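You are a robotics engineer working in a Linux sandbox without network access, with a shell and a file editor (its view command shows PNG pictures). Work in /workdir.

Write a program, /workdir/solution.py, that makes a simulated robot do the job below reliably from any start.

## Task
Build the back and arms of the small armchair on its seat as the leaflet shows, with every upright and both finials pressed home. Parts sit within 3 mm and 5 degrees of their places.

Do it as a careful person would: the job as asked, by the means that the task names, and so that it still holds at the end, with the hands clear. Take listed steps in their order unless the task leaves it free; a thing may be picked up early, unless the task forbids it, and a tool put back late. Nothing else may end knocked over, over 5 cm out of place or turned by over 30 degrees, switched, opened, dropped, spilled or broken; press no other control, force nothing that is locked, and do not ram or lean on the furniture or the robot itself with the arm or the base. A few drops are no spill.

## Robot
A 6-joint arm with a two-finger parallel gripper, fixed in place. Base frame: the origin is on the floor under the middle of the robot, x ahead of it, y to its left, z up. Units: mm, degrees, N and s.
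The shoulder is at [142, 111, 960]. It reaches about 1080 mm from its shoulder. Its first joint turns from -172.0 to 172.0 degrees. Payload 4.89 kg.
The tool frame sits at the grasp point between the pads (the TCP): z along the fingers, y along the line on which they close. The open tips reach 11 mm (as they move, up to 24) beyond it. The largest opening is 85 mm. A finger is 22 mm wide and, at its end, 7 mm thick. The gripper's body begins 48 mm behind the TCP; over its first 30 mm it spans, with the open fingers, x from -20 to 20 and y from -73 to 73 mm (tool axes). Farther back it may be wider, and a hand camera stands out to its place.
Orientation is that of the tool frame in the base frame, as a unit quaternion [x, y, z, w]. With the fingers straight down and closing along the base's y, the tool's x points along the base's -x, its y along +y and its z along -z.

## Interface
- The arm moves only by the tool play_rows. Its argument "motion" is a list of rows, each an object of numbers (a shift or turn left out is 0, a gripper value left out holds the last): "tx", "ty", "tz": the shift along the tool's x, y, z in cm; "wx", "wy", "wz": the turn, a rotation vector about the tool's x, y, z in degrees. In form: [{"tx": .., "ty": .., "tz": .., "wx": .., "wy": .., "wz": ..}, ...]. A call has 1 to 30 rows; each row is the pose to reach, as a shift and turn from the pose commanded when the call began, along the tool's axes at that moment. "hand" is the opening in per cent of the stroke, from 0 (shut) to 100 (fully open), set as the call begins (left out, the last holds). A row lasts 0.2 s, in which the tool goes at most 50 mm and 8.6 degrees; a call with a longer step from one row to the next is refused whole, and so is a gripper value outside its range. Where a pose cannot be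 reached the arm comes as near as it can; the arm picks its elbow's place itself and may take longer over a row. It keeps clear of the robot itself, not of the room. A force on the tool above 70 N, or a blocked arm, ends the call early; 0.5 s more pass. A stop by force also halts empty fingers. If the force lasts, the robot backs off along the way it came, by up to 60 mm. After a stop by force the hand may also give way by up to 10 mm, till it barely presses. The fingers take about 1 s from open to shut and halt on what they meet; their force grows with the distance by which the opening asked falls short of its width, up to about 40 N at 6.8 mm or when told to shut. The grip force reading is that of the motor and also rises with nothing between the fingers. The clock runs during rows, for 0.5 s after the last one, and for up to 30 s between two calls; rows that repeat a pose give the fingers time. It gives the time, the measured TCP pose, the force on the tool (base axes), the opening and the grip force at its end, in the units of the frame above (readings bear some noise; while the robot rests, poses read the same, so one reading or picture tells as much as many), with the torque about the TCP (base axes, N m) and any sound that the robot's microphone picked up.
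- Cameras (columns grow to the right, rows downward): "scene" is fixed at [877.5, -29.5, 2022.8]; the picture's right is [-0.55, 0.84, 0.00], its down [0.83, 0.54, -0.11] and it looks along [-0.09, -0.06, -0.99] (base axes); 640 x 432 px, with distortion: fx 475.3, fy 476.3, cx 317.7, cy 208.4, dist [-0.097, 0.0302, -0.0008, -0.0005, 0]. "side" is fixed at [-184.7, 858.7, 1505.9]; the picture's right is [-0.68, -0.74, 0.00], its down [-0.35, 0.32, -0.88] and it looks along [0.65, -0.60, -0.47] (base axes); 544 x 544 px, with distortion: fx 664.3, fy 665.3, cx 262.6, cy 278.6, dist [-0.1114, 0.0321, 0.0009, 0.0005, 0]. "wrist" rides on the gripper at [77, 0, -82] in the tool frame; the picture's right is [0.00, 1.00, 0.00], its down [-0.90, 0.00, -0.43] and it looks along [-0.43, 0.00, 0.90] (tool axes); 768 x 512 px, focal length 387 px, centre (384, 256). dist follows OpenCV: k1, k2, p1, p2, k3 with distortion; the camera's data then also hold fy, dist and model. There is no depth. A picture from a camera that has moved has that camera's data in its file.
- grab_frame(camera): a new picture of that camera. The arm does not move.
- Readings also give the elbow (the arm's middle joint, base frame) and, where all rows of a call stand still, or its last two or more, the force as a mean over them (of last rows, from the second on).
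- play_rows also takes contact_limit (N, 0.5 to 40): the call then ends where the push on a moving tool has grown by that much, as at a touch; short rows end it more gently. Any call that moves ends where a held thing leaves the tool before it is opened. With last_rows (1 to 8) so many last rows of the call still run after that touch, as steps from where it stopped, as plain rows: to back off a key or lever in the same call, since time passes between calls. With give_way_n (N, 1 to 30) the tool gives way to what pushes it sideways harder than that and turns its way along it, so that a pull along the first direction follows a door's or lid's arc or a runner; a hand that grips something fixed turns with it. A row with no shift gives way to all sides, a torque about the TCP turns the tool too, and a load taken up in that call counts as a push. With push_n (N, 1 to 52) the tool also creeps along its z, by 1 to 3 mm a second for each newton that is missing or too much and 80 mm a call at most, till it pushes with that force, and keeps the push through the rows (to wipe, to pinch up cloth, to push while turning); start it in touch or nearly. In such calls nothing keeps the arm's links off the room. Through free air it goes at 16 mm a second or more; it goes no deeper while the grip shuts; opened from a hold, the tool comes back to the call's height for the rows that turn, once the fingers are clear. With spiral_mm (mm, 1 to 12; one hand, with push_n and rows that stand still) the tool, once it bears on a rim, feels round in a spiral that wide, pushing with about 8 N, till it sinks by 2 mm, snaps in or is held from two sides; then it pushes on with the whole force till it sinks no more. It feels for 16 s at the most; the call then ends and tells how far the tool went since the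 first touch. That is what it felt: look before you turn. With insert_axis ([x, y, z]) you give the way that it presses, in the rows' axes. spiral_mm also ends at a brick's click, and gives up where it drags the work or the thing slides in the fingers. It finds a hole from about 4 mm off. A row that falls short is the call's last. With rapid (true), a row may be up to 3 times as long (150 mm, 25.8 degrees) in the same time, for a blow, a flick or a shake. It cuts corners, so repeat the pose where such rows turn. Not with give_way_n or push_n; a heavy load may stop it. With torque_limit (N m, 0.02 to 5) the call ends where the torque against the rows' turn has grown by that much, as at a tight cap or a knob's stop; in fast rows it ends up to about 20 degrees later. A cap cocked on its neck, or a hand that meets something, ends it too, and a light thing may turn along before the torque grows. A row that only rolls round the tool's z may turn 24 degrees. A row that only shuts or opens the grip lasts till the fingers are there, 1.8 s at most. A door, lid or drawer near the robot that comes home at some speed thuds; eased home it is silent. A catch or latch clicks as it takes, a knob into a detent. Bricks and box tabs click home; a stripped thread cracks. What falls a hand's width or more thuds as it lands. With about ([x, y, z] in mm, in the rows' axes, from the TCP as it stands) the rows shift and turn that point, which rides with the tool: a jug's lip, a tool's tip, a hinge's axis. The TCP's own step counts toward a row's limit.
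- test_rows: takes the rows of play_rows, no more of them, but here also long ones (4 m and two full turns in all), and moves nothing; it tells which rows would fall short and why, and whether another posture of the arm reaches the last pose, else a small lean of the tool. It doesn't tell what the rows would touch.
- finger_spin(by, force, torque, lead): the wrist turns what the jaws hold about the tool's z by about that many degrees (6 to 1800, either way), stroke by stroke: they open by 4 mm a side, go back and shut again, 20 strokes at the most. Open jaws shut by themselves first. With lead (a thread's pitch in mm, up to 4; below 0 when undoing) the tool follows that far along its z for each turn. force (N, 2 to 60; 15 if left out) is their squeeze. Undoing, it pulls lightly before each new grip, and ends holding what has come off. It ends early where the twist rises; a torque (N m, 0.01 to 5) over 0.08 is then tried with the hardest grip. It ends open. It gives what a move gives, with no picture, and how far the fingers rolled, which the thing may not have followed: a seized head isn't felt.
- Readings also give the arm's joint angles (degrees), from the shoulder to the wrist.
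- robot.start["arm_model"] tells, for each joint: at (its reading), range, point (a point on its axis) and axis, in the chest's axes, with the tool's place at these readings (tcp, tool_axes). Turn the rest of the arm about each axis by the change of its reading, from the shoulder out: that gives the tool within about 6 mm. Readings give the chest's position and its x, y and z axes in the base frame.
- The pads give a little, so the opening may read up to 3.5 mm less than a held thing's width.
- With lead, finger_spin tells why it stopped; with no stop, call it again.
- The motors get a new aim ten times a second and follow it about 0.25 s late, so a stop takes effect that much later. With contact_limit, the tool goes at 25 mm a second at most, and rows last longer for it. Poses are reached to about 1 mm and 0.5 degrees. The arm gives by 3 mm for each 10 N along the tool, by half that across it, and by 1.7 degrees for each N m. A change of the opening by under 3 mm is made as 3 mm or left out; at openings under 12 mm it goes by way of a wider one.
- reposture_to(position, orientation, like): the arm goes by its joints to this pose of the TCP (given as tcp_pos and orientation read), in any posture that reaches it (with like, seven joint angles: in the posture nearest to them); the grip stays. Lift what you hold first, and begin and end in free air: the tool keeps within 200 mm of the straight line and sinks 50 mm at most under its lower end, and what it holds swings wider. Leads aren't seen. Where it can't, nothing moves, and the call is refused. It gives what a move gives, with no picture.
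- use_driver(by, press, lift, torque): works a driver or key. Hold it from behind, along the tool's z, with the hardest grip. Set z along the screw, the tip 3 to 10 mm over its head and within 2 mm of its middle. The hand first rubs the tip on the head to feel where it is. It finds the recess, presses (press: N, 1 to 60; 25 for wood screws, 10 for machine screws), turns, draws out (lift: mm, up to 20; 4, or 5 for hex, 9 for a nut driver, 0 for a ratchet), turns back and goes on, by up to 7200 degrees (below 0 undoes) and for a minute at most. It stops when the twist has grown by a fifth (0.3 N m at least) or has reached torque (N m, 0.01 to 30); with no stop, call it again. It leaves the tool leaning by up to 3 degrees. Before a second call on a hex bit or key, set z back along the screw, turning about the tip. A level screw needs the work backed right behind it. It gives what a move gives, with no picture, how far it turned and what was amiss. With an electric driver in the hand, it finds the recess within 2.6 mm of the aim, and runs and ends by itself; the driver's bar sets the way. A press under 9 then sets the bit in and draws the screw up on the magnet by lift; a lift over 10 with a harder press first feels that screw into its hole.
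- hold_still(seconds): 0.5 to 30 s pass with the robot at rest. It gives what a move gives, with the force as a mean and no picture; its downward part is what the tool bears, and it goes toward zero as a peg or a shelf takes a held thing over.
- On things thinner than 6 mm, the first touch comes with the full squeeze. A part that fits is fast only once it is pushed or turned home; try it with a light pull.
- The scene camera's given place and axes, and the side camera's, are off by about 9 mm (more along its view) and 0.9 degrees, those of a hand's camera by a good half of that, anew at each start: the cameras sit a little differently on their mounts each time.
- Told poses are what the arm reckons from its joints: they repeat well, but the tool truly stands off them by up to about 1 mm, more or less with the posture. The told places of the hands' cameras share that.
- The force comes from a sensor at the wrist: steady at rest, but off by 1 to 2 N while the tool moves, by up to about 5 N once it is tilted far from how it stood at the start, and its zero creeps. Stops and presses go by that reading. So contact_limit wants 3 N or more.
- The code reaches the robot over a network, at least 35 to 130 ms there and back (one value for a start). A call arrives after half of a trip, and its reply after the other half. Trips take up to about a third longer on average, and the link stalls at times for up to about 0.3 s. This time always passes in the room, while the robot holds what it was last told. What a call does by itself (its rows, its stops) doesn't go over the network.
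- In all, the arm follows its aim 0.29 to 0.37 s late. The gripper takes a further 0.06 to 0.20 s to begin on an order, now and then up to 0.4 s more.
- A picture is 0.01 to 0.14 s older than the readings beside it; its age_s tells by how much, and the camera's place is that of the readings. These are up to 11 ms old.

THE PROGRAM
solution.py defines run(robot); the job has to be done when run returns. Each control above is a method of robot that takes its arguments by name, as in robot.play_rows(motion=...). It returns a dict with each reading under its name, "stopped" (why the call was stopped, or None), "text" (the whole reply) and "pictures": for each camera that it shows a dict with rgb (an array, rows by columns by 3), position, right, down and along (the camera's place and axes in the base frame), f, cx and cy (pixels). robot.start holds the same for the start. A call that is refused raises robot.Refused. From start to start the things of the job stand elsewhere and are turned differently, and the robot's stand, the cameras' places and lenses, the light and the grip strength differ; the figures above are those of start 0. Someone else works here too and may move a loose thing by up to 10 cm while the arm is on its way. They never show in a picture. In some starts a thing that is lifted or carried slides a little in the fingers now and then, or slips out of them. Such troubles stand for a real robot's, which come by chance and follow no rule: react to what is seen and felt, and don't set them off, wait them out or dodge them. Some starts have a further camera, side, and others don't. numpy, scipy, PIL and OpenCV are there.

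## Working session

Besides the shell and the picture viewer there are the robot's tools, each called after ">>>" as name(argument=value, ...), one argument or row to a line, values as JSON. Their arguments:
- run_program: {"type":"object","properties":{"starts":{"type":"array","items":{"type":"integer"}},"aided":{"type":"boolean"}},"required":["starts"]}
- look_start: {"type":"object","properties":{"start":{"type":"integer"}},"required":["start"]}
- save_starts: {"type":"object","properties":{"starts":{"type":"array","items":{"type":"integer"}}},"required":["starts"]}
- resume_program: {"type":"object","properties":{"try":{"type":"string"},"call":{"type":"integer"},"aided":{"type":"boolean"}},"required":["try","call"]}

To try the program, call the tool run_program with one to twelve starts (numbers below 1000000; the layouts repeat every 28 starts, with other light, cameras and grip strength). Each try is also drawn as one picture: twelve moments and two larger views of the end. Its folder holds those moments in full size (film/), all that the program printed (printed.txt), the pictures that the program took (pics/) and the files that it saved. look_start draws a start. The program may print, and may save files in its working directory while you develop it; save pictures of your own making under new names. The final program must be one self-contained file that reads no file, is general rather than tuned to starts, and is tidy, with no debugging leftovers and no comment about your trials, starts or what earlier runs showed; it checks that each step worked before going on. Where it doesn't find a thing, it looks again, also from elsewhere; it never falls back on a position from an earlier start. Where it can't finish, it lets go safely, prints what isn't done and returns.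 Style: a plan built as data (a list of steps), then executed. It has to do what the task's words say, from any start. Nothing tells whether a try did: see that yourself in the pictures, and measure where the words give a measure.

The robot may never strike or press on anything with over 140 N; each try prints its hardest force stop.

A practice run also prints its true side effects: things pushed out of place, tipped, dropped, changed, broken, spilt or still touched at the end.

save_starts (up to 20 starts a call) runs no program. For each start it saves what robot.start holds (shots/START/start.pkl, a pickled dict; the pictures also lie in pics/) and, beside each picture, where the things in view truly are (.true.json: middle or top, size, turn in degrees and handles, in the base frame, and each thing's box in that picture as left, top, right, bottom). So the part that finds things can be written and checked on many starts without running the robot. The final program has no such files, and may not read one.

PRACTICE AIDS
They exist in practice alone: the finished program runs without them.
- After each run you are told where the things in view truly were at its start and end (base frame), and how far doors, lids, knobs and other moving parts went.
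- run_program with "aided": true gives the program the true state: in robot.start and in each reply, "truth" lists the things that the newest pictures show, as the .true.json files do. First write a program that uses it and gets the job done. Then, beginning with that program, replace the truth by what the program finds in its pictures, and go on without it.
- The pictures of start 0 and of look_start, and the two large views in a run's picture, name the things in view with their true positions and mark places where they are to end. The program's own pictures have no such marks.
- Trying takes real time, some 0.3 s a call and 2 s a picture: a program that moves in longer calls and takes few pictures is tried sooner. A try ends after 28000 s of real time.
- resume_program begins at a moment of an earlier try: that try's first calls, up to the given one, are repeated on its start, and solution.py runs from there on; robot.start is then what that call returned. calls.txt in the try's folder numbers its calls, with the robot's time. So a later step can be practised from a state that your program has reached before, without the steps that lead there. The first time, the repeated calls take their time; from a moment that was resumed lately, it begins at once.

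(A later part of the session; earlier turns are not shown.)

```bash
cd /workdir; cat dev/p3_motion.py
```

```text
# ---------------------------------------------------------------- moving

BASE_AXIS = np.array([60.0, 0.0, 960.0])
ARM_LENGTH, WRIST_OFFSET, WRIST_LINK, TOOL_LENGTH = 817.0, 134.0, 99.7, 241.7
CAMERA = np.array([77.0, 0.0, -82.0])
SIGHT = unit(np.array([-0.16, 0.0, 1.0]))
STROKE = 85.0


def tool_pose(point, yaw, lean):
    """The fingers at a point, leaning toward a heading, with the camera behind them."""
    return frame(*point, yaw, lean) @ FINGERS_DOWN


def backed(pose, distance):
    return pose @ frame(z=-distance)


def bearing(point):
    return np.degrees(np.arctan2(point[1] - BASE_AXIS[1], point[0] - BASE_AXIS[0]))


def viewing_pose(target, yaw, lean, distance):
    """The tool pose that has the target in the middle of the picture's free part."""
    return tool_pose(target, yaw, lean) @ frame(*-(CAMERA + distance * SIGHT))


def in_sight(pose, points):
    """Whether the wrist camera shows all points clear of the fingers from this tool pose."""
    x, y, z = (moved(inverse(pose), points) - CAMERA).T
    return np.all((x < 0.09 * z) & (x > -0.52 * z) & (np.abs(y) < 0.85 * z))


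def posture(pose):
    """The arm at this tool pose: spare reach, first joint, wrist bend, last joint, wrist housings."""
    axis = pose[:3, 2]
    wrist = pose[:3, 3] - TOOL_LENGTH * axis - BASE_AXIS
    swing = np.arctan2(wrist[1], wrist[0]) - np.arcsin(min(WRIST_OFFSET / norm(wrist[:2]), 1))
    left = np.array([-np.sin(swing), np.cos(swing), 0])
    out = unit(np.cross(axis, left))
    housings = wrist - WRIST_LINK * out - np.outer([0, 0.5, 1], WRIST_OFFSET * left)
    roll = -np.degrees(np.arctan2(-out @ pose[:3, 1], -out @ pose[:3, 0]))
    return (ARM_LENGTH - norm(housings[2]), np.degrees(swing), np.degrees(np.arccos(left @ axis)), roll,
            np.vstack([housings, wrist - WRIST_LINK / 2 * out, wrist]) + BASE_AXIS)


def reachable(pose, spare=8):
    slack, _, bend, roll, _ = posture(pose)
    return spare < slack < 600 and 22 < bend < 158 and abs(roll) < 164


def block(low, high):
    axes = [np.linspace(a, b, int(np.ceil((b - a) / 9)) + 1) for a, b in zip(low, high)]
    return np.stack(np.meshgrid(*axes), axis=-1).reshape(-1, 3)


def tip_reach(gap):
    """How far the finger tips stand out beyond the TCP."""
    return 24 - 13 * (gap / STROKE) ** 2


@lru_cache(maxsize=None)
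def hand_points(gap):
    """Points all over the gripper and its camera, in the tool frame."""
    tip, half = tip_reach(gap), gap / 2
    stations = np.array([(tip, 11, half + 7.5), (tip - 20, 11, half + 8), (tip - 36, 12, half + 16),
                         (tip - 46, 14, half + 31), (tip - 57, 19, half + 35),
                         (-58 - gap / 4, 19, 62 + gap / 8), (-98, 19, 62 + gap / 8)])
    levels = np.arange(tip, -98, -4)
    depths, widths = (np.interp(-levels, -stations[:, 0], column) for column in stations.T[1:])
    finger = np.vstack([block((-depth, half, z), (depth, width, z)) for z, depth, width in zip(levels, depths, widths)])
    body = np.vstack([at_height(arc(0, 0, 40, count=20), z) for z in range(-95, -250, -12)])
    return np.vstack([finger, finger * [1, -1, 1], body,
                      block((-56, -18, -125), (-32, 18, -76)), block((40, -14, -122), (98, 14, -80))])


class Relief:
    """The height of everything on the table, for keeping the hand clear."""

    def __init__(self, table, things):
        self.chart = Chart(TABLE_AREA, 3.0)
        self.table = table
        self.heights = np.full(self.chart.shape, table, np.float32)
        pieces = [moved(thing.place, piece) for thing in things for piece in thing.shape.pieces]
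        for piece in sorted(pieces, key=lambda piece: piece[:, 2].max()):
            self.chart.paint(self.heights, piece, piece[:, 2].max())
        self.widened = {}

    def room(self, points, margin):
        """The least height of the points over anything within the margin around them."""
        if margin not in self.widened:
            self.widened[margin] = self.chart.grown(self.heights, margin)
        return (points[:, 2] - self.widened[margin][self.chart.cells(points)]).min()

    def allows(self, pose, points, margin, over=None, spare=8):
        """Whether the arm reaches this pose with these points of the tool frame and its wrist clear."""
        return (reachable(pose, spare) and self.room(posture(pose)[4], 70) > 70
                and self.room(moved(pose, points), margin) > (margin if over is None else over))

    def leeway(self, poses, points):
        """The widest margin that the hand has at all these poses, or 0."""
        fitting = takewhile(lambda margin: all(self.allows(pose, points, margin, 2) for pose in poses), (3, 6, 9, 12))
        return max(fitting, default=0)


def hand_coordinates(pose):
    """Coordinates of a tool pose, with the yaw counted the way the last joint can turn to it."""
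    values = coordinates(pose @ FINGERS_DOWN)
    _, swing, _, roll, _ = posture(pose)
    values[3] = swing - roll + wrapped(values[3] - swing + roll)
    return values


def between(a, b, step, turn, eased=False):
    """Tool poses on the line between two sets of hand coordinates."""
    count = max(norm(b[:3] - a[:3]) / step, np.abs(b[3:] - a[3:]).sum() / turn)
    count = int(count * (1.6 if eased else 1)) + 1 + eased
    shares = np.arange(1, count + 1) / count
    if eased:
        shares = (1 - np.cos(np.pi * shares)) / 2
    return [frame(*(a + share * (b - a))) @ FINGERS_DOWN for share in shares]


def route(start, goal, relief, points):
    """Corners of a free way, or None: straight, or else up, drawn in toward the base as need be, and down."""
    a, b = hand_coordinates(start), hand_coordinates(goal)
    known = {}

    def free(first, last, margin):
        key = (*first, *last, margin)
        if key not in known:
            known[key] = all(relief.allows(pose, points, margin, spare=2) for pose in between(first, last, 9, 3))
        return known[key]

    def ways_out(end, height):
        for pull in (0, 60, 120, 200, 280):
            top = end - np.r_[pull * unit(end[:2] - BASE_AXIS[:2]), min(end[2] - height, 0), 0, 0, 0]
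            for share in (1, 0.5, 0) if pull else (1,):
                corner = np.r_[end[:2], end[2] + share * (top[2] - end[2]), end[3:]]
                if free(end, corner, 2) and free(corner, top, 2) and free(top, top, 24):
                    yield pull, [corner, top]
                    break

    if free(a, b, 24):
        return [a, b]
    for height in relief.table + np.arange(90, 480, 40):
        pairs = [(pull_a + pull_b, [a, *out, *back[::-1], b])
                 for pull_a, out in ways_out(a, height) for pull_b, back in ways_out(b, height)]
        for _, corners in sorted(pairs, key=lambda pair: pair[0]):
            if free(corners[2], corners[3], 24):
                return corners
    return None


class Hand:
    """The gripper, moved relative to its measured pose."""

    def __init__(self, robot):
        self.robot, self.reading = robot, robot.start
        self.heard = ""
        self.load = []

    @property
    def place(self):
        pose = frame(*self.reading["tcp_pos"])
        pose[:3, :3] = Rotation.from_quat(self.reading["orientation"]).as_matrix()
        return pose

    @property
    def gap(self):
        return self.reading["finger_gap"]

    @property
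    def force(self):
        return np.array(self.reading.get("mean force", self.reading["contact_force"]))

    def play(self, steps, **options):
        """Plays shifts and turns in the tool's axes; returns whether they ran to their end."""
        names = ("tx", "ty", "tz", "wx", "wy", "wz")
        rows = [dict(zip(names, map(float, step / [10, 10, 10, 1, 1, 1]))) for step in np.array(steps)]
        try:
            self.reading = self.robot.play_rows(motion=rows, **options)
        except self.robot.Refused as refusal:
            raise Trouble(f"a move was refused ({refusal})") from refusal
        self.heard += str(self.reading.get("heard", ""))
        return not self.reading["stopped"]

    def glide(self, goal, step=40, **options):
        """Moves straight through free air."""
        poses = between(hand_coordinates(self.place), hand_coordinates(goal), step, 7, eased=True)
        for first in range(0, len(poses), 28):
            steps = [difference(self.place, pose) for pose in poses[first:first + 28]]
            if not self.play(steps + steps[-1:] * 2, **options):
                raise Trouble(f"the hand was {self.reading['stopped']}")
        if norm(self.place[:3, 3] - goal[:3, 3]) > 12:
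            raise Trouble("the hand fell short of its goal")

    def settle(self, goal):
        """Glides gently to the goal and trims off what error is left."""
        for _ in range(3):
            self.glide(goal, 12, contact_limit=8)
            error = difference(self.place, goal)
            if norm(error[:3]) < 0.7 and norm(error[3:]) < 0.3:
                return

    def shift(self, way, step, limit=None):
        """Moves by a vector in base axes; returns False where the push against it grew by the limit."""
        count = int(norm(way) / step) + 1
        local = np.r_[way @ self.place[:3, :3], 0, 0, 0] / count
        before = self.force
        for done in range(0, count, 27):
            steps = [local * (k + 1) for k in range(min(27, count - done))]
            if not self.play(steps + steps[-1:] * 3, **({"contact_limit": limit} if limit else {})):
                return False
            if limit and (before - self.force) @ unit(way) > limit - 1:
                return False
        return True

    def spiral(self):
        """Feels round for a hole under what it holds."""
        self.play(np.zeros((3, 6)), push_n=9.0, spiral_mm=4.5, insert_axis=(-UP @ self.place[:3, :3]).tolist())

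    def press(self, free_force, most):
        """Pushes down ever harder until a joint snaps or the fingers slide; returns whether it snapped."""
        pushes = [0, 0]
        for _ in range(14):
            pushes.append((self.force - free_force)[2])
            if "snap" in self.heard or pushes[-1] > most or 10 < pushes[-1] < pushes[-3] + 1:
                break
            self.shift(-2.5 * UP, 1)
        self.relax(free_force)
        return "snap" in self.heard

    def relax(self, free_force):
        """Gives way until the force is back at its value in free air."""
        for _ in range(4):
            push = self.force - free_force
            if norm(push) < 3.5:
                return
            self.shift(push * [0.2, 0.2, 0.4], 3)

    def set_gap(self, gap):
        self.play(np.zeros((7, 6)), hand=float(min(100, 100 * gap / STROKE)))
```

```bash
cd /workdir; cat dev/p2_vision.py
```

```text
# ---------------------------------------------------------------- seeing

TABLE_AREA = (480, -900, 1220, 760)
TABLE_TINT = (-0.16, -0.07)
FINGER_ROW = 288


class View:
    """A picture with its camera; rows from `last_row` on are hidden by the fingers."""

    def __init__(self, picture, last_row=None):
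        self.told = np.eye(4)
        axes = np.array([picture["right"], picture["down"], picture["along"]], float).T
        self.told[:3, :3] = Rotation.from_matrix(axes).as_matrix()
        self.told[:3, 3] = picture["position"]
        self.pose = self.told
        self.focus = np.array([picture["f"], picture.get("fy", picture["f"])])
        self.centre = np.array([picture["cx"], picture["cy"]])
        self.distortion = picture.get("dist", np.zeros(5))
        self.rgb = np.asarray(picture["rgb"], np.float32)
        self.size = np.array([self.rgb.shape[1], last_row or self.rgb.shape[0]])

    @property
    def eye(self):
        return self.pose[:3, 3]

    def project(self, points):
        local = (np.asarray(points) - self.eye) @ self.pose[:3, :3]
        x, y = np.moveaxis(local[..., :2] / np.maximum(local[..., 2:], 1), -1, 0)
        k1, k2, p1, p2, k3 = self.distortion
        r2 = np.minimum(x * x + y * y, 2)
        gain = 1 + r2 * (k1 + r2 * (k2 + r2 * k3))
        bent = np.stack([x * gain + 2 * p1 * x * y + p2 * (r2 + 2 * x * x),
                         y * gain + 2 * p2 * x * y + p1 * (r2 + 2 * y * y)], axis=-1)
        return bent * self.focus + self.centre

    def shows(self, pixels, border=2):
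        return np.all((pixels > border) & (pixels < self.size - border), axis=-1)

    @staticmethod
    def sample(image, pixels):
        return map_coordinates(image, [pixels[..., 1], pixels[..., 0]], order=1, mode="nearest")

    def tints(self):
        """Red over green and red over blue, counted from the table's own colour."""
        red, green, blue = np.moveaxis(cv2.GaussianBlur(self.rgb, (0, 0), 0.6) + 6, -1, 0)
        tints = np.stack([(red - green) / (red + green), (red - blue) / (red + blue)], axis=-1)
        table = tints[tints[..., 0] < -0.09]
        return np.moveaxis(tints - (np.median(table, axis=0) if len(table) > 5000 else TABLE_TINT), -1, 0)

    def woodness(self):
        """1 on wood, -1 on anything else."""
        over_green, over_blue = self.tints()
        return np.clip(np.minimum((over_green - 0.14) / 0.04, (over_blue - 0.15) / 0.05), -1, 1)

    def greenness(self):
        """1 on the bare table, 0 on anything else."""
        over_green, over_blue = self.tints()
        return 1.0 * ((over_green < 0.055) & (np.abs(over_blue) < 0.1))

    def brightness(self):
        return cv2.GaussianBlur(self.rgb[..., 1:].mean(axis=2), (0, 0), 0.5)


class Chart:
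    """A grid over a level plane."""

    def __init__(self, area, cell, z=0.0):
        self.corner, self.cell, self.z = np.array(area[:2], float), cell, z
        x, y = np.meshgrid(np.arange(area[0], area[2], cell), np.arange(area[1], area[3], cell))
        self.points = np.stack([x, y, np.full(x.shape, float(z))], axis=-1)
        self.shape = x.shape

    @classmethod
    def around(cls, point, span, cell, z=0.0):
        half = cell * np.ceil(span / cell)
        return cls((*(point[:2] - half), *(point[:2] + half + cell / 2)), cell, z)

    def shift(self, pose):
        self.points, self.corner = moved(pose, self.points), self.corner + pose[:2, 3]

    def cells(self, points):
        """The rows and columns under the points."""
        cells = np.round((points[:, 1::-1] - self.corner[::-1]) / self.cell).astype(int)
        return tuple(np.clip(cells, 0, np.array(self.shape) - 1).T)

    def lay_out(self, view, image):
        """The image as it falls on the plane, and 0 where the view doesn't reach."""
        pixels = view.project(self.points)
        return (view.sample(image, pixels) * view.shows(pixels, 0)).astype(np.float32)

    def paint(self, image, points, value):
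        hull = cv2.convexHull(np.round((points[:, :2] - self.corner) / self.cell * 16).astype(np.int32))
        cv2.fillConvexPoly(image, hull, float(value), shift=4)

    def shadow(self, pieces, pose, eye):
        """The cells that the pieces hide from the eye."""
        mask = np.zeros(self.shape, np.float32)
        for piece in pieces:
            sight = moved(pose, piece) - eye
            self.paint(mask, eye + sight * np.clip((self.z - eye[2]) / np.minimum(sight[:, 2:], -1), 0, 8), 1)
        return mask

    def grown(self, image, margin):
        size = 2 * int(round(margin / self.cell)) + 1
        return cv2.dilate(image, cv2.getStructuringElement(cv2.MORPH_ELLIPSE, (size, size)))

    def best_match(self, image, stencils, allowed=1):
        """The (score, x, y, yaw) at which one of the stencils, keyed by yaw, fits best."""
        best = (-np.inf, 0, 0, 0)
        for yaw, stencil in stencils:
            scores = cv2.filter2D(image, -1, stencil, borderType=cv2.BORDER_CONSTANT) * allowed
            cell = np.unravel_index(np.argmax(scores), scores.shape)
            best = max(best, (float(scores[cell]), *self.points[cell][:2], float(yaw)))
        return best


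def match_shape(chart, wood, pieces, yaws, eye, anchor=None, within=np.inf):
    """Finds pieces on a chart of woodness, as they would look at the anchor or right under the eye.

    Returns the share of them that fits, and their pose.
    """
    anchor = eye if anchor is None else anchor
    base = frame(*anchor[:2], chart.z)
    reach = max(norm(piece[:, :2], axis=1).max() for piece in pieces)
    height = max(piece[:, 2].max() for piece in pieces)
    slant = (norm(anchor[:2] - eye[:2]) + reach) * height / max(eye[2] - chart.z - height, 100)
    patch = Chart.around(anchor, reach + slant + 25, chart.cell, chart.z)

    def inside(yaw):
        return patch.shadow(pieces, base @ frame(yaw=yaw), eye)

    def stencil(yaw):
        mask = inside(yaw)
        return mask - 0.5 * (patch.grown(mask, 16) - patch.grown(mask, 4))

    allowed = norm(chart.points[..., :2] - anchor[:2], axis=-1) < within
    score, x, y, yaw = chart.best_match(wood, ((yaw, stencil(yaw)) for yaw in yaws), allowed)
    return score / np.abs(stencil(yaw)).sum(), frame(x, y, chart.z, yaw)


def match_holes(view, near, z):
    """The seat's pose to a few mm, by the pattern of its dark holes."""
    chart = Chart.around(near, 330, 2.0, z + SEAT.height)
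    light = chart.lay_out(view, view.brightness())
    ground = cv2.medianBlur(np.clip(light, 0, 255).astype(np.uint8), 15).astype(np.float32)
    on_wood = cv2.medianBlur((chart.lay_out(view, view.woodness()) > 0).astype(np.uint8), 15)
    dark = cv2.GaussianBlur(np.clip(1 - light / (ground + 1), 0, 0.6) * on_wood, (0, 0), 1.2)
    patch = Chart.around(np.zeros(2), 215, chart.cell)

    def stencil(yaw):
        mask = np.zeros(patch.shape, np.float32)
        for x, y, _ in moved(frame(yaw=yaw), SEAT_HOLES):
            patch.paint(mask, arc(x, y, 2), 1)
        return mask / mask.sum()

    score, x, y, yaw = chart.best_match(dark, ((yaw, stencil(yaw)) for yaw in range(-180, 180, 2)))
    return frame(x, y, z, yaw) if score > 0.25 else None


def hole_centre(view, light, guess, radius):
    """The pixel at the middle of a seat hole's rim, or None where it doesn't show clearly."""
    patch = Chart.around(guess, 13, 0.5, guess[2])
    if not view.shows(view.project(patch.points)).all():
        return None
    values = patch.lay_out(view, light)
    ground = np.median(values)
    if values.min() > 0.6 * ground:
        return None
    blurred = cv2.GaussianBlur(np.minimum(values, 0.8 * ground), (0, 0), 5)
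    centre = patch.points[np.unravel_index(blurred.argmin(), blurred.shape)].copy()
    spokes = at_height(arc(0, 0, 1, count=48), 0)
    radii = np.arange(radius + 4, radius - 3, -0.1)
    for _ in range(3):
        values = view.sample(light, view.project(centre + spokes[:, None] * radii[:, None]))
        fall = -gaussian_filter1d(values, 2.5, axis=1, order=1)
        past_rim = np.cumsum(values < 0.86 * np.median(values[:, :8]), axis=1) > 0
        steepest = np.argmax(past_rim[:, :-1] & (np.diff(fall, axis=1) <= 0), axis=1)
        rim = (centre + spokes * radii[steepest, None])[steepest > 0, :2]
        if len(rim) < 40:
            return None
        circle = least_squares(lambda c: norm(rim - c[:2], axis=1) - c[2], [*centre[:2], radius],
                               loss="soft_l1", f_scale=0.15)
        centre[:2] = circle.x[:2]
    clear = np.median(np.abs(circle.fun)) < 0.3 and abs(circle.x[2] - radius) < 0.7
    return view.project(centre) if clear else None


def calibrate(views, seat):
    """Fits the wrist camera's true mounting and the seat's pose to the holes in all views."""
    holes = at_height(SEAT_HOLES[:, :2], SEAT.height)
    sightings = []
    for view in views:
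        light = view.brightness()
        for hole, radius in zip(holes, SEAT_HOLES[:, 2]):
            pixel = hole_centre(view, light, moved(seat, hole), radius)
            if pixel is not None:
                sightings.append((view, hole, pixel))
    if len(sightings) < 4 * len(views):
        raise Trouble("the seat's holes don't show clearly")

    def misfit(x):
        pose = seat @ frame(*x[6:])
        for view in views:
            view.pose = view.told @ nudge(x[:6])
        errors = [view.project(moved(pose, hole)) - pixel for view, hole, pixel in sightings]
        return np.r_[np.ravel(errors), x[:3] / 10, x[3:6], (pose[2, 3] - TABLE_HEIGHT) / 2]

    fit = least_squares(misfit, np.zeros(10), loss="soft_l1", f_scale=0.5)
    return nudge(fit.x[:6]), seat @ frame(*fit.x[6:]), np.median(np.abs(misfit(fit.x)))


def find_edges(view, pixels, normals, span, on_green):
    """How far along each normal the clearest edge lies, and whether there is one."""
    steps = np.arange(-span - 2, span + 2.01, 0.25)
    lines = pixels[:, None] + normals[:, None] * steps[:, None]
    colours = np.stack([view.sample(view.rgb[..., c], lines) for c in range(3)], axis=-1)
    slopes = 4 * gaussian_filter1d(colours, 3, axis=1, order=1)
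    strength = slopes[..., 1] - slopes[..., 0] if on_green else norm(slopes, axis=-1) / 2
    peaks = (strength >= np.roll(strength, 1, axis=1)) & (strength > np.roll(strength, -1, axis=1))
    peaks &= np.abs(steps) <= span
    best = np.argmax(peaks * np.sqrt(np.maximum(strength, 0)) * np.exp(-0.5 * (steps / span) ** 2), axis=1)
    rows = np.arange(len(best))
    before, peak, after = (strength[rows, np.clip(best + k, 0, len(steps) - 1)] for k in (-1, 0, 1))
    offsets = steps[best] + 0.125 * (after - before) / np.maximum(2 * peak - before - after, 1e-6)
    return offsets, peaks[rows, best] & (peak > 1.5)


def fit_contour(view, shape, pose, spread, span, on_green=False, about=np.eye(4), above=-np.inf):
    """Refines a pose by the shape's contour; returns it and the share of the contour that fits.

    spread: the expected error of each shift and turn of the frame `about`; span: the search in pixels;
    above: the height in the shape's frame below which it is hidden.
    """
    x = np.zeros(7)  # the last unknown is how far blur pushes all edges outward

    def posed(x):
        return pose @ about @ nudge(x[:6] * spread) @ inverse(about)

    for search in (span, span, max(span / 2, 2), max(span / 4, 2), 2):
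        eye = moved(inverse(posed(x)), view.eye)
        points, outward = shape.silhouette(eye)
        pixels, along, away = (view.project(moved(posed(x), points + 0.1 * step))
                               for step in (0, unit(np.cross(outward, points - eye)), outward))
        normals = unit(along - pixels)[:, ::-1] * [1, -1]
        normals *= np.sign(np.sum(normals * (away - pixels), axis=1))[:, None]
        offsets, clear = find_edges(view, pixels, normals, search, on_green)
        shown = view.shows(pixels, 4) & (points[:, 2] > above)
        points, normals, edges = (a[shown & clear] for a in (points, normals, pixels + normals * offsets[:, None]))

        def misfit(x):
            return np.sum((view.project(moved(posed(x), points)) - edges) * normals, axis=1) + 0.5 * x[6]

        for _ in range(5):
            errors = misfit(x)
            slopes = np.stack([(misfit(x + 1e-3 * axis) - errors) / 1e-3 for axis in np.eye(7)], axis=1)
            weighted = slopes.T / (1 + (errors / (search / 4)) ** 2) / search
            x = x - np.linalg.solve(weighted @ slopes + np.eye(7), weighted @ errors + x)
    return posed(x), np.sum(np.abs(misfit(x)) < 1.2) / max(shown.sum(), 20)


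def table_top(view):
    """A chart of the table's area, and the cells of it that the table covers."""
    chart = Chart(TABLE_AREA, 4.0, TABLE_HEIGHT)
    green = (chart.lay_out(view, view.greenness()) > 0.5).astype(np.uint8)
    _, labels, stats, _ = cv2.connectedComponentsWithStats(cv2.morphologyEx(green, cv2.MORPH_OPEN, np.ones((7, 7))))
    areas = stats[:, cv2.CC_STAT_AREA]
    if len(areas) < 2:
        raise Trouble("the table isn't to be seen")
    top = np.zeros(chart.shape, np.float32)
    chart.paint(top, chart.points[(labels > 0) & (areas[labels] > areas[1:].max() / 5)], 1)
    return chart, top


class Survey:
    """Where a picture shows wood on the table."""

    def __init__(self, view, chart, top):
        self.view, self.chart = view, chart
        wood = chart.lay_out(view, view.woodness())
        self.wood = np.where(chart.grown(top, 30) > 0, wood, -1)
        self.paper = top * np.where((chart.lay_out(view, view.greenness()) > 0.5) | (wood > 0), -1, 1).astype(np.float32)

    def discount(self, thing):
        """Leaves a known thing out of later searches."""
        known = self.chart.grown(self.chart.shadow(thing.pieces(), thing.place, self.view.eye), 6) > 0
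        self.wood[known] = np.minimum(self.wood[known], 0)

    def find(self, thing):
        """The pose of the best match and the share of it that fits."""
        image = self.paper if thing.shape is LEAFLET else self.wood
        _, pose = match_shape(self.chart, image, thing.shape.pieces, range(0, 360, 6), self.view.eye)
        yaws = coordinates(pose)[3] + np.add.outer([0, 180], np.arange(-12, 13, 2)).ravel()
        share, pose = match_shape(self.chart, image, thing.pieces(), yaws, self.view.eye, pose[:3, 3], 200)
        return pose, share
```

```bash
cd /workdir; sed -n 1,260p dev/p4_job.py
```

```text
# ---------------------------------------------------------------- choosing grips

APPROACH = 75
LIFT = 45
HOVER = 25


@dataclass(frozen=True, eq=False)
class Grip:
    """A way to hold a part, in the part's frame.

    pose: the tool; hinge: the pads' middle, y along the closing line; cost: how little it is liked.
    With a roll, the hand comes in leaning sideways and the part tips to suit as the fingers shut.
    """
    pose: np.ndarray
    hinge: np.ndarray
    width: float
    cost: float = 0.0
    roll: float = 0.0

    @property
    def opening(self):
        return round(self.width + 12 + abs(self.roll) / 2)

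    @property
    def entry(self):
        return self.hinge @ frame(roll=self.roll) @ inverse(self.hinge) @ self.pose


def tips_at(point, yaw, lean, gap):
    """The tool pose that has the lowest edge of the finger tips at a point."""
    return tool_pose(point, yaw, lean) @ frame(-11 * np.sign(lean), 0, -tip_reach(gap))


def tip_grip(x, y, z, yaw, lean, width, cost, roll=0):
    """A grip with the finger tips, which come down to the height z."""
    edge = moved(frame(x, y, z, yaw), (-np.clip(lean / 4, -8, 8), 0, 0))
    return Grip(tips_at(edge, yaw, lean, width), frame(x, y, z + 10, yaw), width, cost, roll)


@lru_cache(maxsize=None)
def grips(shape, makeshift=False):
    """Ways to hold a part, best first; makeshift ones only serve to bring it nearer."""
    if shape is CHAIR_ARM and makeshift:
        found = [tip_grip(x, 0, 3, yaw, lean, 33 - x * 0.046, abs(x + 95) / 15 + abs(lean) / 15)
                 for x, yaw, lean in product(range(-170, 0, 25), (0, 180), range(-45, 46, 15))]
    elif shape is CHAIR_ARM:
        found = [tip_grip(x, 0, 3, 0, lean, 33 - x * 0.046, abs(x + 125) / 15 + abs(lean) / 15)
                 for x, lean in product((-125, -110, -145), (-15, 0, 10, 20, 30))]
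    elif shape is CREST_RAIL:
        stations, rolls = (range(-90, 91, 30), (0, -8, 8, -16, 16)) if makeshift else (range(-60, 61, 15), (0,))
        found = [tip_grip(bow(y), y, 12, side + np.degrees(np.arctan(y / 277)), lean, 20.5,
                          abs(y) / 12 + abs(lean) / 15 + abs(roll) / 5, roll)
                 for y, side, lean, roll in product(stations, (-90, 90), (-45, -30, -15, 0, 15, 30), rolls)]
    elif shape is FINIAL:
        found = [tip_grip(2, 0, 3, 0, lean, 26, abs(lean - 30) / 5) for lean in (30, 20, 40)]
    else:
        found = [Grip(backed(tool_pose(shape.held_at * UP, 0, 45), 8), frame(z=shape.held_at),
                      2 * shape.radius(shape.held_at))]
    return sorted(found, key=lambda grip: grip.cost)


def roomiest(relief, place, tool, opening, lift, spins=False):
    """A part's pose, spun about its axis if it may be, and the room that this leaves the hand."""
    def leeway(pose):
        way_in = [backed(pose @ tool, APPROACH * share) for share in (0, 1 / 3, 2 / 3, 1)]
        return relief.leeway([raised(pose @ tool, lift), *way_in], hand_points(opening))

    poses = [frame(*place[:3, 3], bearing(place[:3, 3]) + turn) for turn in sorted(range(-75, 76, 5), key=abs)]
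    return max(((pose, leeway(pose)) for pose in (poses if spins else [place])), key=lambda pair: pair[1])


def choose_grip(relief, options, source, target, lift, spins=False):
    """The best grip that works at both places, with the part's poses there, or None."""
    best, best_cost = None, np.inf
    for grip in options:
        if grip.cost - 2 < best_cost:
            start, room = roomiest(relief, source, grip.entry, grip.opening, LIFT, spins)
            end, more_room = roomiest(relief, target, grip.pose, grip.opening, lift, spins) if room else (None, 0)
            cost = grip.cost - min(room, more_room) / 6
            if more_room and cost < best_cost:
                best, best_cost = (grip, start, end), cost
    return best


def usable(relief, options, place, lift=LIFT):
    """The grips that work at a place."""
    return [grip for grip in options if roomiest(relief, place, grip.entry, grip.opening, lift)[1]]


# ---------------------------------------------------------------- finding things

PARKING = [tool_pose((250, y, 1130), np.sign(y) * 60, 0) for y in (-450, 450)]
LEAST_SHARE = {CREST_RAIL: 0.38, LEAFLET: 0.08}
SEAT_VIEWS = ((75, 5, 290), (0, 0, 290), (-75, 5, 290), (-30, 35, 260), (10, 45, 230))


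class Bench:
    """The robot and what it knows of the table."""

    def __init__(self, robot):
        self.robot, self.hand = robot, Hand(robot)
        self.mount = self.scene_error = np.eye(4)
        self.table, self.table_top = TABLE_HEIGHT, None
        self.chair, self.leaflet = Thing(SEAT), Thing(LEAFLET)
        self.racks = [stocked_rack(shape) for shape in STOCK]
        self.loose = [Thing(shape) for shape in (CHAIR_ARM, CHAIR_ARM, CREST_RAIL)]

    def relief(self, *ignored, planned=()):
        standing = [self.chair, *self.racks, self.leaflet, *self.loose, *planned]
        things = [thing for base in standing for thing in (base, *base.load)]
        return Relief(self.table, [thing for thing in things if thing not in ignored])

    def hand_with_load(self):
        return np.vstack([hand_points(round(self.hand.gap))]
                         + [moved(part.pose, part.shape.points) for part in self.hand.load])

    def travel(self, goal):
        corners = route(self.hand.place, goal, self.relief(), self.hand_with_load())
        if corners is None:
            raise Trouble("there is no free way for the hand")
        for corner in corners[1:]:
            self.hand.glide(frame(*corner) @ FINGERS_DOWN)

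    def look(self, last_row=FINGER_ROW):
        view = View(self.robot.grab_frame(camera="wrist")["pictures"]["wrist"], last_row)
        view.pose = view.told @ self.mount
        return view

    def look_at(self, points, yaw, lean, distance):
        """A picture of the points from the free pose nearest to the wanted one."""
        relief, middle = self.relief(), (points.min(axis=0) + points.max(axis=0)) / 2
        changes = product((0, -20, 20, -45, 45, -70, 70), (0, 10, -10, 20, -20, 30), (0, 40, 80, 140, 220))
        for turn, tilt, farther in sorted(changes, key=lambda change: np.abs(change) @ [1 / 3, 1, 1 / 4]):
            pose = viewing_pose(middle, yaw + turn, lean + tilt, distance + farther)
            if in_sight(pose, points) and relief.allows(pose, self.hand_with_load(), 30):
                self.travel(pose)
                return self.look()
        raise Trouble("there is no free place to look from")

    def overviews(self):
        """Pictures of the table: from the fixed camera with the arm drawn aside, then from the wrist."""
        for parking in sorted(PARKING, key=lambda pose: norm(pose - self.hand.place)):
            self.travel(parking)
            view = View(self.robot.grab_frame(camera="scene")["pictures"]["scene"])
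            view.pose = self.scene_error @ view.told
            self.table_top = table_top(view)
            yield view
        for y in (-500, -250, 0, 250, 500):
            point = np.array([[780, y, self.table]])
            yield self.look_at(point, bearing(point[0]), 10, 520)

    def take_stock(self, sought):
        """Finds these things roughly, wherever they are on the table."""
        sought = list(sought)
        for view in self.overviews():
            survey = Survey(view, *self.table_top)
            for thing in (self.chair, *self.racks, *self.loose):
                if thing not in sought:
                    survey.discount(thing)
            for thing in list(sought):
                pose, share = survey.find(thing)
                if share > LEAST_SHARE.get(thing.shape, 0.6):
                    thing.pose = pose
                    survey.discount(thing)
                    sought.remove(thing)
            if not sought:
                return
        raise Trouble(f"the {sought[0].shape.name} isn't to be seen")

    def survey(self, _):
        """Finds all things, and calibrates the cameras on the seat."""
        start = self.hand.place
        self.hand.glide(raised(start, max(0, 1130 - start[2, 3])))
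        self.hand.glide(tool_pose((430, 0, 1130), 0, 0))
        things = [self.chair, *self.racks, self.leaflet, *self.loose]
        self.take_stock(things)
        rough, middle = self.chair.pose, [(-70, 0, SEAT.height)]
        views = [self.look_at(moved(rough, middle), bearing(rough[:3, 3]), 10, 330)]
        seat = match_holes(views[0], rough[:3, 3], self.table)
        if seat is None:
            raise Trouble("the seat's holes aren't to be seen")
        correction = frame(*(seat - rough)[:2, 3])
        self.scene_error = correction @ self.scene_error
        self.table_top[0].shift(correction)
        for thing in things:
            thing.pose = correction @ thing.pose
        self.chair.pose = seat
        for turn, lean, distance in SEAT_VIEWS:
            views.append(self.look_at(moved(seat, middle), bearing(seat[:3, 3]) + turn, lean, distance))
        for _ in range(2):
            mount, seat, error = calibrate(views, seat)
        if error > 0.6:
            raise Trouble("the wrist camera can't be calibrated")
        self.mount, self.chair.pose, self.table = mount, seat, seat[2, 3]

    def locate(self, thing):
        """Finds a rack or a loose part exactly, near where it is thought to be."""
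        shape = thing.shape
        for turn, lean in ((0, 25), (-35, 15), (35, 15)):
            centre = moved(thing.pose, shape.centre)
            view = self.look_at(moved(thing.pose, np.vstack(shape.pieces)), bearing(centre) + turn, lean, 330)
            chart = Chart.around(centre, 330, 2.0, self.table)
            wood = chart.lay_out(view, view.woodness())
            for other in (self.chair, *self.racks):
                if other is not thing:
                    wood *= 1 - chart.shadow(other.pieces(), other.pose, view.eye)
            centring = frame(*-shape.centre[:2])
            yaws = coordinates(thing.pose)[3] + np.arange(-15, 16, 3)
            _, rough = match_shape(chart, wood, [moved(centring, piece) for piece in shape.pieces], yaws,
                                   view.eye, centre, 45)
            fits = [fit_contour(view, shape, rough @ frame(yaw=flip) @ centring, [6, 6, 0, 0, 0, 3], 8, True)
                    for flip in (0, 180)]
            pose, share = max(fits, key=lambda fit: fit[1] + sum(
                fit_contour(view, part.shape, fit[0] @ part.pose, [1, 1, 0, 0, 0, 0], 3)[1] for part in thing.load))
            if share > 0.55:
                thing.pose = pose
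                if view.shows(view.project(moved(pose, np.vstack(shape.pieces)))).all():
                    return
        raise Trouble(f"the {shape.name} isn't where it was seen")


# ---------------------------------------------------------------- handling parts

class Workshop(Bench):
    """The bench, with ways to handle parts and to join them."""

    def __init__(self, robot):
        super().__init__(robot)
        self.grip = None

    @property
    def held(self):
        return self.hand.load[0]

    def take(self, part, grip, pose):
        """Comes in along the fingers, shuts them on a part and lifts it."""
        hand, name, tool = self.hand, part.shape.name, pose @ grip.entry
        hand.set_gap(grip.opening)
        self.travel(backed(tool, APPROACH))
        seen, share = fit_contour(self.look(), part.shape, pose, [2, 2, 0, 0, 0, 0], 8, part.carrier is None,
                                  above=self.table + TALL_RACK.height - pose[2, 3] if part.carrier else -np.inf)
        if share < 0.35 or norm(difference(pose, seen)[:3]) > 5:
            raise Trouble(f"the {name} isn't where it was")
        hand.settle(tool)
        hand.set_gap(0)
        if abs(hand.gap - grip.width) > 5:
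            raise Trouble(f"the fingers missed the {name}")
        slack, free_force = difference(hand.place, tool), hand.force
        if part in self.loose:
            self.loose.remove(part)
        part.put(frame(slack[0], 0, slack[2]) @ inverse(grip.pose), hand)
        self.grip = grip
        if not hand.shift(LIFT * UP, 3, limit=6):
            raise Trouble(f"the {name} doesn't come free")

    def let_go(self, pose, carrier=None):
        if carrier is None:
            self.loose.append(self.held)
        self.held.put(pose, carrier)
```

```bash
cd /workdir; sed -n 260,510p dev/p4_job.py
```

```text
        self.held.put(pose, carrier)
        self.hand.set_gap(self.grip.opening)
        self.hand.glide(backed(self.hand.place, APPROACH), 20)

    def bring(self, pose):
        """Moves the held part gently to a pose close by."""
        self.hand.settle(pose @ inverse(self.held.pose))

    def see_in_hand(self, slides=(0, -7, 7, -14), pitches=(0,), fixed_height=False):
        """Measures how the part sits in the fingers; returns how far this moves its origin."""
        part, hinge = self.held, self.grip.hinge
        view, expected = self.look(None if part.shape is FINIAL else FINGER_ROW), part.place
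        along = 4 if isinstance(part.shape, Board) else 1.5
        spread = [along, 0.7, 0 if fixed_height else 3, 0.5, 2, 0.3]
        fits = [fit_contour(view, part.shape, expected @ hinge @ frame(z=slide, lean=pitch) @ inverse(hinge),
                            spread, 10, about=hinge) for slide, pitch in product(slides, pitches)]
        pose, share = max(fits, key=lambda fit: fit[1] - norm(difference(expected, fit[0])) / 300)
        if share < 0.4:
            raise Trouble(f"the {part.shape.name} doesn't show in the fingers")
        part.pose = inverse(self.hand.place) @ pose
        return norm(difference(expected, pose)[:3])

    def feel_down(self, level, limit=5):
        """Lowers the held part until it bears; returns how far above the level it then is."""
        self.hand.shift((level - 6 - self.held.place[2, 3]) * UP, 1.5, limit)
        return self.held.place[2, 3] - level

    def free_spots(self, part):
        """Poses on the bare table that a part could be put down at, the nearest first."""
        relief, (chart, top) = self.relief(part), self.table_top
        inside = cv2.erode(top, np.ones((15, 15), np.uint8))
        here = moved(part.place, part.shape.centre)[:2]
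        spots = sorted(product(range(520, 1000, 40), range(-640, 640, 40)),
                       key=lambda spot: norm(spot - here) + 2 * max(norm(spot - BASE_AXIS[:2]), 750))
        for (x, y), turn in product(spots, (0, 30, -30, 60, -60, 90, -90)):
            pose = frame(x, y, self.table, bearing((x, y)) + turn) @ frame(*-part.shape.centre[:2])
            rim = moved(pose, part.shape.points)
            if inside[chart.cells(rim)].all() and relief.room(rim, 36) > -1:
                yield pose

    def put_down(self, spot):
        self.travel(raised(spot, HOVER) @ inverse(self.held.pose))
        self.feel_down(spot[2, 3], 4)
        self.let_go(spot)

    def move_aside(self, part, proper, later):
        """Puts a part where one of the proper grips will work among the later relief; returns whether it could."""
        relief = self.relief(part)
        makeshift = usable(relief, grips(part.shape, True), part.pose)
        for spot in self.free_spots(part) if makeshift else ():
            farther = frame(*20 * unit((spot[:3, 3] - BASE_AXIS) * [1, 1, 0])) @ spot
            if usable(later, usable(later, proper, farther), spot) and (
                    choice := choose_grip(relief, makeshift, part.pose, spot, LIFT)):
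                grip = choice[0]
                points = np.vstack([hand_points(grip.opening), moved(inverse(grip.pose), part.shape.points)])
                if route(raised(part.pose, LIFT) @ grip.entry, raised(spot, HOVER) @ grip.pose, relief, points):
                    self.take(part, grip, part.pose)
                    self.put_down(spot)
                    return True
        return False

    def drag(self, board):
        """Draws a board that is out of reach nearer, with the finger tips on its top."""
        hand, relief = self.hand, self.relief(board)
        middle = moved(board.pose, board.shape.centre) + board.shape.height / 2 * UP
        rim = moved(board.pose, board.shape.points)
        for length, turn, lean in product((55, 25), (0, -30, 30, -60, 60), (45, 55, 65)):
            way = moved(frame(yaw=bearing(middle) + turn), (-length, 0, 0))
            tool = tips_at(middle, bearing(middle), lean, 14)
            if (all(relief.room(rim + share * way, 15 * share) > -1 for share in (0.3, 0.6, 1))
                    and relief.leeway([tool, raised(tool, HOVER), frame(*way) @ tool], hand_points(14))):
                hand.set_gap(14)
                self.travel(raised(tool, HOVER))
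                if hand.shift(-(HOVER + 6) * UP, 1.5, limit=4):
                    raise Trouble(f"the fingers missed the {board.shape.name}")
                hand.shift(-3 * UP, 1)
                hand.shift(way, 3)
                hand.shift(HOVER * UP, 8)
                board.pose = frame(*way) @ board.pose
                return
        raise Trouble(f"the {board.shape.name} is out of reach")

    def fetch(self, step):
        """Brings a part of the step's kind to just above its place; returns its pose at home."""
        home = self.chair.place @ step.place
        lift = step.depth + (10 if isinstance(step.shape, Board) else HOVER)
        stock = [part for parts in (self.loose, *(rack.load for rack in self.racks)) for part in parts
                 if part.shape is step.shape]
        part = min(stock, key=lambda part: norm(moved(part.place, part.shape.centre)[:2] - BASE_AXIS[:2]))
        for _ in range(5):
            self.locate(part.carrier or part)
            relief = self.relief(part)
            if choice := choose_grip(relief, grips(part.shape), part.place, home, lift, bool(part.carrier)):
                grip, source, home = choice
                self.take(part, grip, source)
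                self.travel(raised(home, lift) @ grip.pose)
                return home
            if part.carrier:
                break
            if not self.move_aside(part, usable(relief, grips(part.shape), home, lift), relief):
                self.drag(part)
        raise Trouble(f"there is no room to take the {step.shape.name}")

    def touch_off(self, home):
        """Finds the height of the held upright's foot by a touch on the seat beside its hole."""
        part, beside = self.held, raised(home @ frame(-18), HOLE_DEPTH)
        self.bring(raised(beside, 15))
        if self.hand.shift(-35 * UP, 1.2, limit=4):
            raise Trouble(f"the {part.shape.name} doesn't touch the seat")
        part.pose = inverse(self.hand.place) @ raised(part.place, beside[2, 3] - part.place[2, 3])
        self.hand.shift(12 * UP, 4)
        self.see_in_hand((0,), (0, -4, 4, -8, 8), fixed_height=True)

    def enter(self, step, home):
        """Feels the held part into its joint, as far as it goes without force."""
        hand, level = self.hand, home[2, 3]
        for attempt in range(3):
            if (self.see_in_hand() > 1.2 or attempt) and step.place[2, 3] == FOOT:
                self.touch_off(home)
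            self.bring(raised(home, step.depth + 5))
            free_force, hand.heard = hand.force, ""
            for _ in range(2):
                if self.feel_down(level) < step.slack:
                    return free_force
                hand.spiral()
            hand.shift((level + step.depth + 15 - self.held.place[2, 3]) * UP, 3)
        raise Trouble(f"the {step.shape.name} doesn't go into its place")

    def tamp(self, part):
        """Presses a part home from above with the shut fingers."""
        hand, top = self.hand, moved(part.place, part.shape.height * UP)
        tools = [backed(tool_pose(top, bearing(top), lean), tip_reach(0)) @ frame(y=3.5) for lean in (0, 10, 20, 30)]
        tool = next((tool for tool in tools if reachable(raised(tool, LIFT))), tools[-1])
        hand.set_gap(0)
        self.travel(raised(tool, LIFT))
        free_force, hand.heard = hand.force, ""
        hand.shift(-(LIFT + 5) * UP, 1.5, limit=5)
        was_home = hand.place[2, 3] < tool[2, 3] + 1
        snapped = hand.press(free_force, 40)
        hand.shift(LIFT * UP, 8)
        if not (snapped or was_home):
            raise DeadEnd(f"the {part.shape.name} can't be pressed home")

    # ------------------------------------------------------------ the steps

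    def lay_ready(self, _):
        """Moves the boards that the uprights would put out of reach."""
        uprights = [Thing(step.shape, self.chair.place @ step.place) for step in PLAN if step.depth == HOLE_DEPTH]
        stock = [part for rack in self.racks for part in rack.load]
        for thing in (*self.racks, *self.loose):
            self.locate(thing)
        for board in list(self.loose):
            step = next(step for step in PLAN if step.shape is board.shape)
            later = self.relief(board, *stock, planned=uprights)
            proper = usable(later, grips(board.shape), self.chair.place @ step.place, step.depth + 10)
            if not usable(later, proper, board.pose):
                self.move_aside(board, proper, later)

    def press_in(self, step):
        """Takes an upright or a finial and presses it home."""
        free_force = self.enter(step, self.fetch(step))
        part, snapped = self.held, self.hand.press(free_force, 30)
        self.let_go(step.place, self.chair)
        if not snapped:
            self.tamp(part)

    def thread(self, step):
        """Threads a board over the posts and lowers it onto the uprights."""
        home = self.fetch(step)
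        self.enter(step, home)
        board = self.held
        self.let_go(step.place, self.chair)
        fit_contour(self.look(), board.shape, home, [1, 1, 3, 1, 1, 0.5], 8)

    def recover(self):
        """Frees the hand and looks the table over again."""
        hand = self.hand
        if hand.load:
            raise DeadEnd("holding")
        if not self.relief().allows(hand.place, self.hand_with_load(), 3):
            hand.set_gap(hand.gap + 10)
            hand.glide(backed(hand.place, APPROACH), 20)
        if self.table_top is not None:
            self.take_stock([*self.racks, *self.loose])

    def carry_out(self, step):
        for attempt in range(5):
            try:
                if attempt:
                    self.recover()
                return step.action(self, step)
            except Trouble as trouble:
                reason = trouble
        raise DeadEnd(reason)

    def withdraw(self):
        self.travel(min(PARKING, key=lambda pose: norm(pose - self.hand.place)))


# ---------------------------------------------------------------- the plan

@dataclass(frozen=True, eq=False)
class Step:
    """place: the part's pose on the seat; depth: the length of its way in; slack: what force may be left to do."""
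    name: str
    action: object
    shape: object = None
    place: np.ndarray = None
    depth: float = 0.0
    slack: float = 0.0


def upright(shape, x, y):
    return Step(f"press in a {shape.name}", Workshop.press_in, shape, frame(x, y, FOOT), HOLE_DEPTH, 9)


def board(shape, y, level):
    return Step(f"put on a {shape.name}", Workshop.thread, shape, frame(0, y, level), POST_TOP - level, 4)


def finial(y):
    return Step("press on a finial", Workshop.press_in, FINIAL, frame(0, y, FINIAL_LEVEL), POST_TOP - FINIAL_LEVEL, 7)


PLAN = [
    Step("find the parts", Workshop.survey),
    Step("lay the boards ready", Workshop.lay_ready),
    *(upright(LONG_SPINDLE, bow(y), y) for y in sorted(SPINDLE_ROW, key=abs)),
    *(upright(BACK_POST, 0, y) for y in SIDES),
    *(upright(SHORT_SPINDLE, -83, y) for y in SIDES),
    *(upright(ARM_STUMP, -166, y) for y in SIDES),
    *(board(CHAIR_ARM, y, ARM_LEVEL) for y in SIDES),
    board(CREST_RAIL, 0, RAIL_LEVEL),
    *(finial(y) for y in SIDES),
]


def run(robot):
    shop, steps = Workshop(robot), list(PLAN)
    try:
        while steps:
            shop.carry_out(steps[0])
            steps.pop(0)
    except DeadEnd as reason:
        print(f"Stopped, as {reason}. Not done: {', '.join(step.name for step in steps)}.")
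        return
    shop.withdraw()
```

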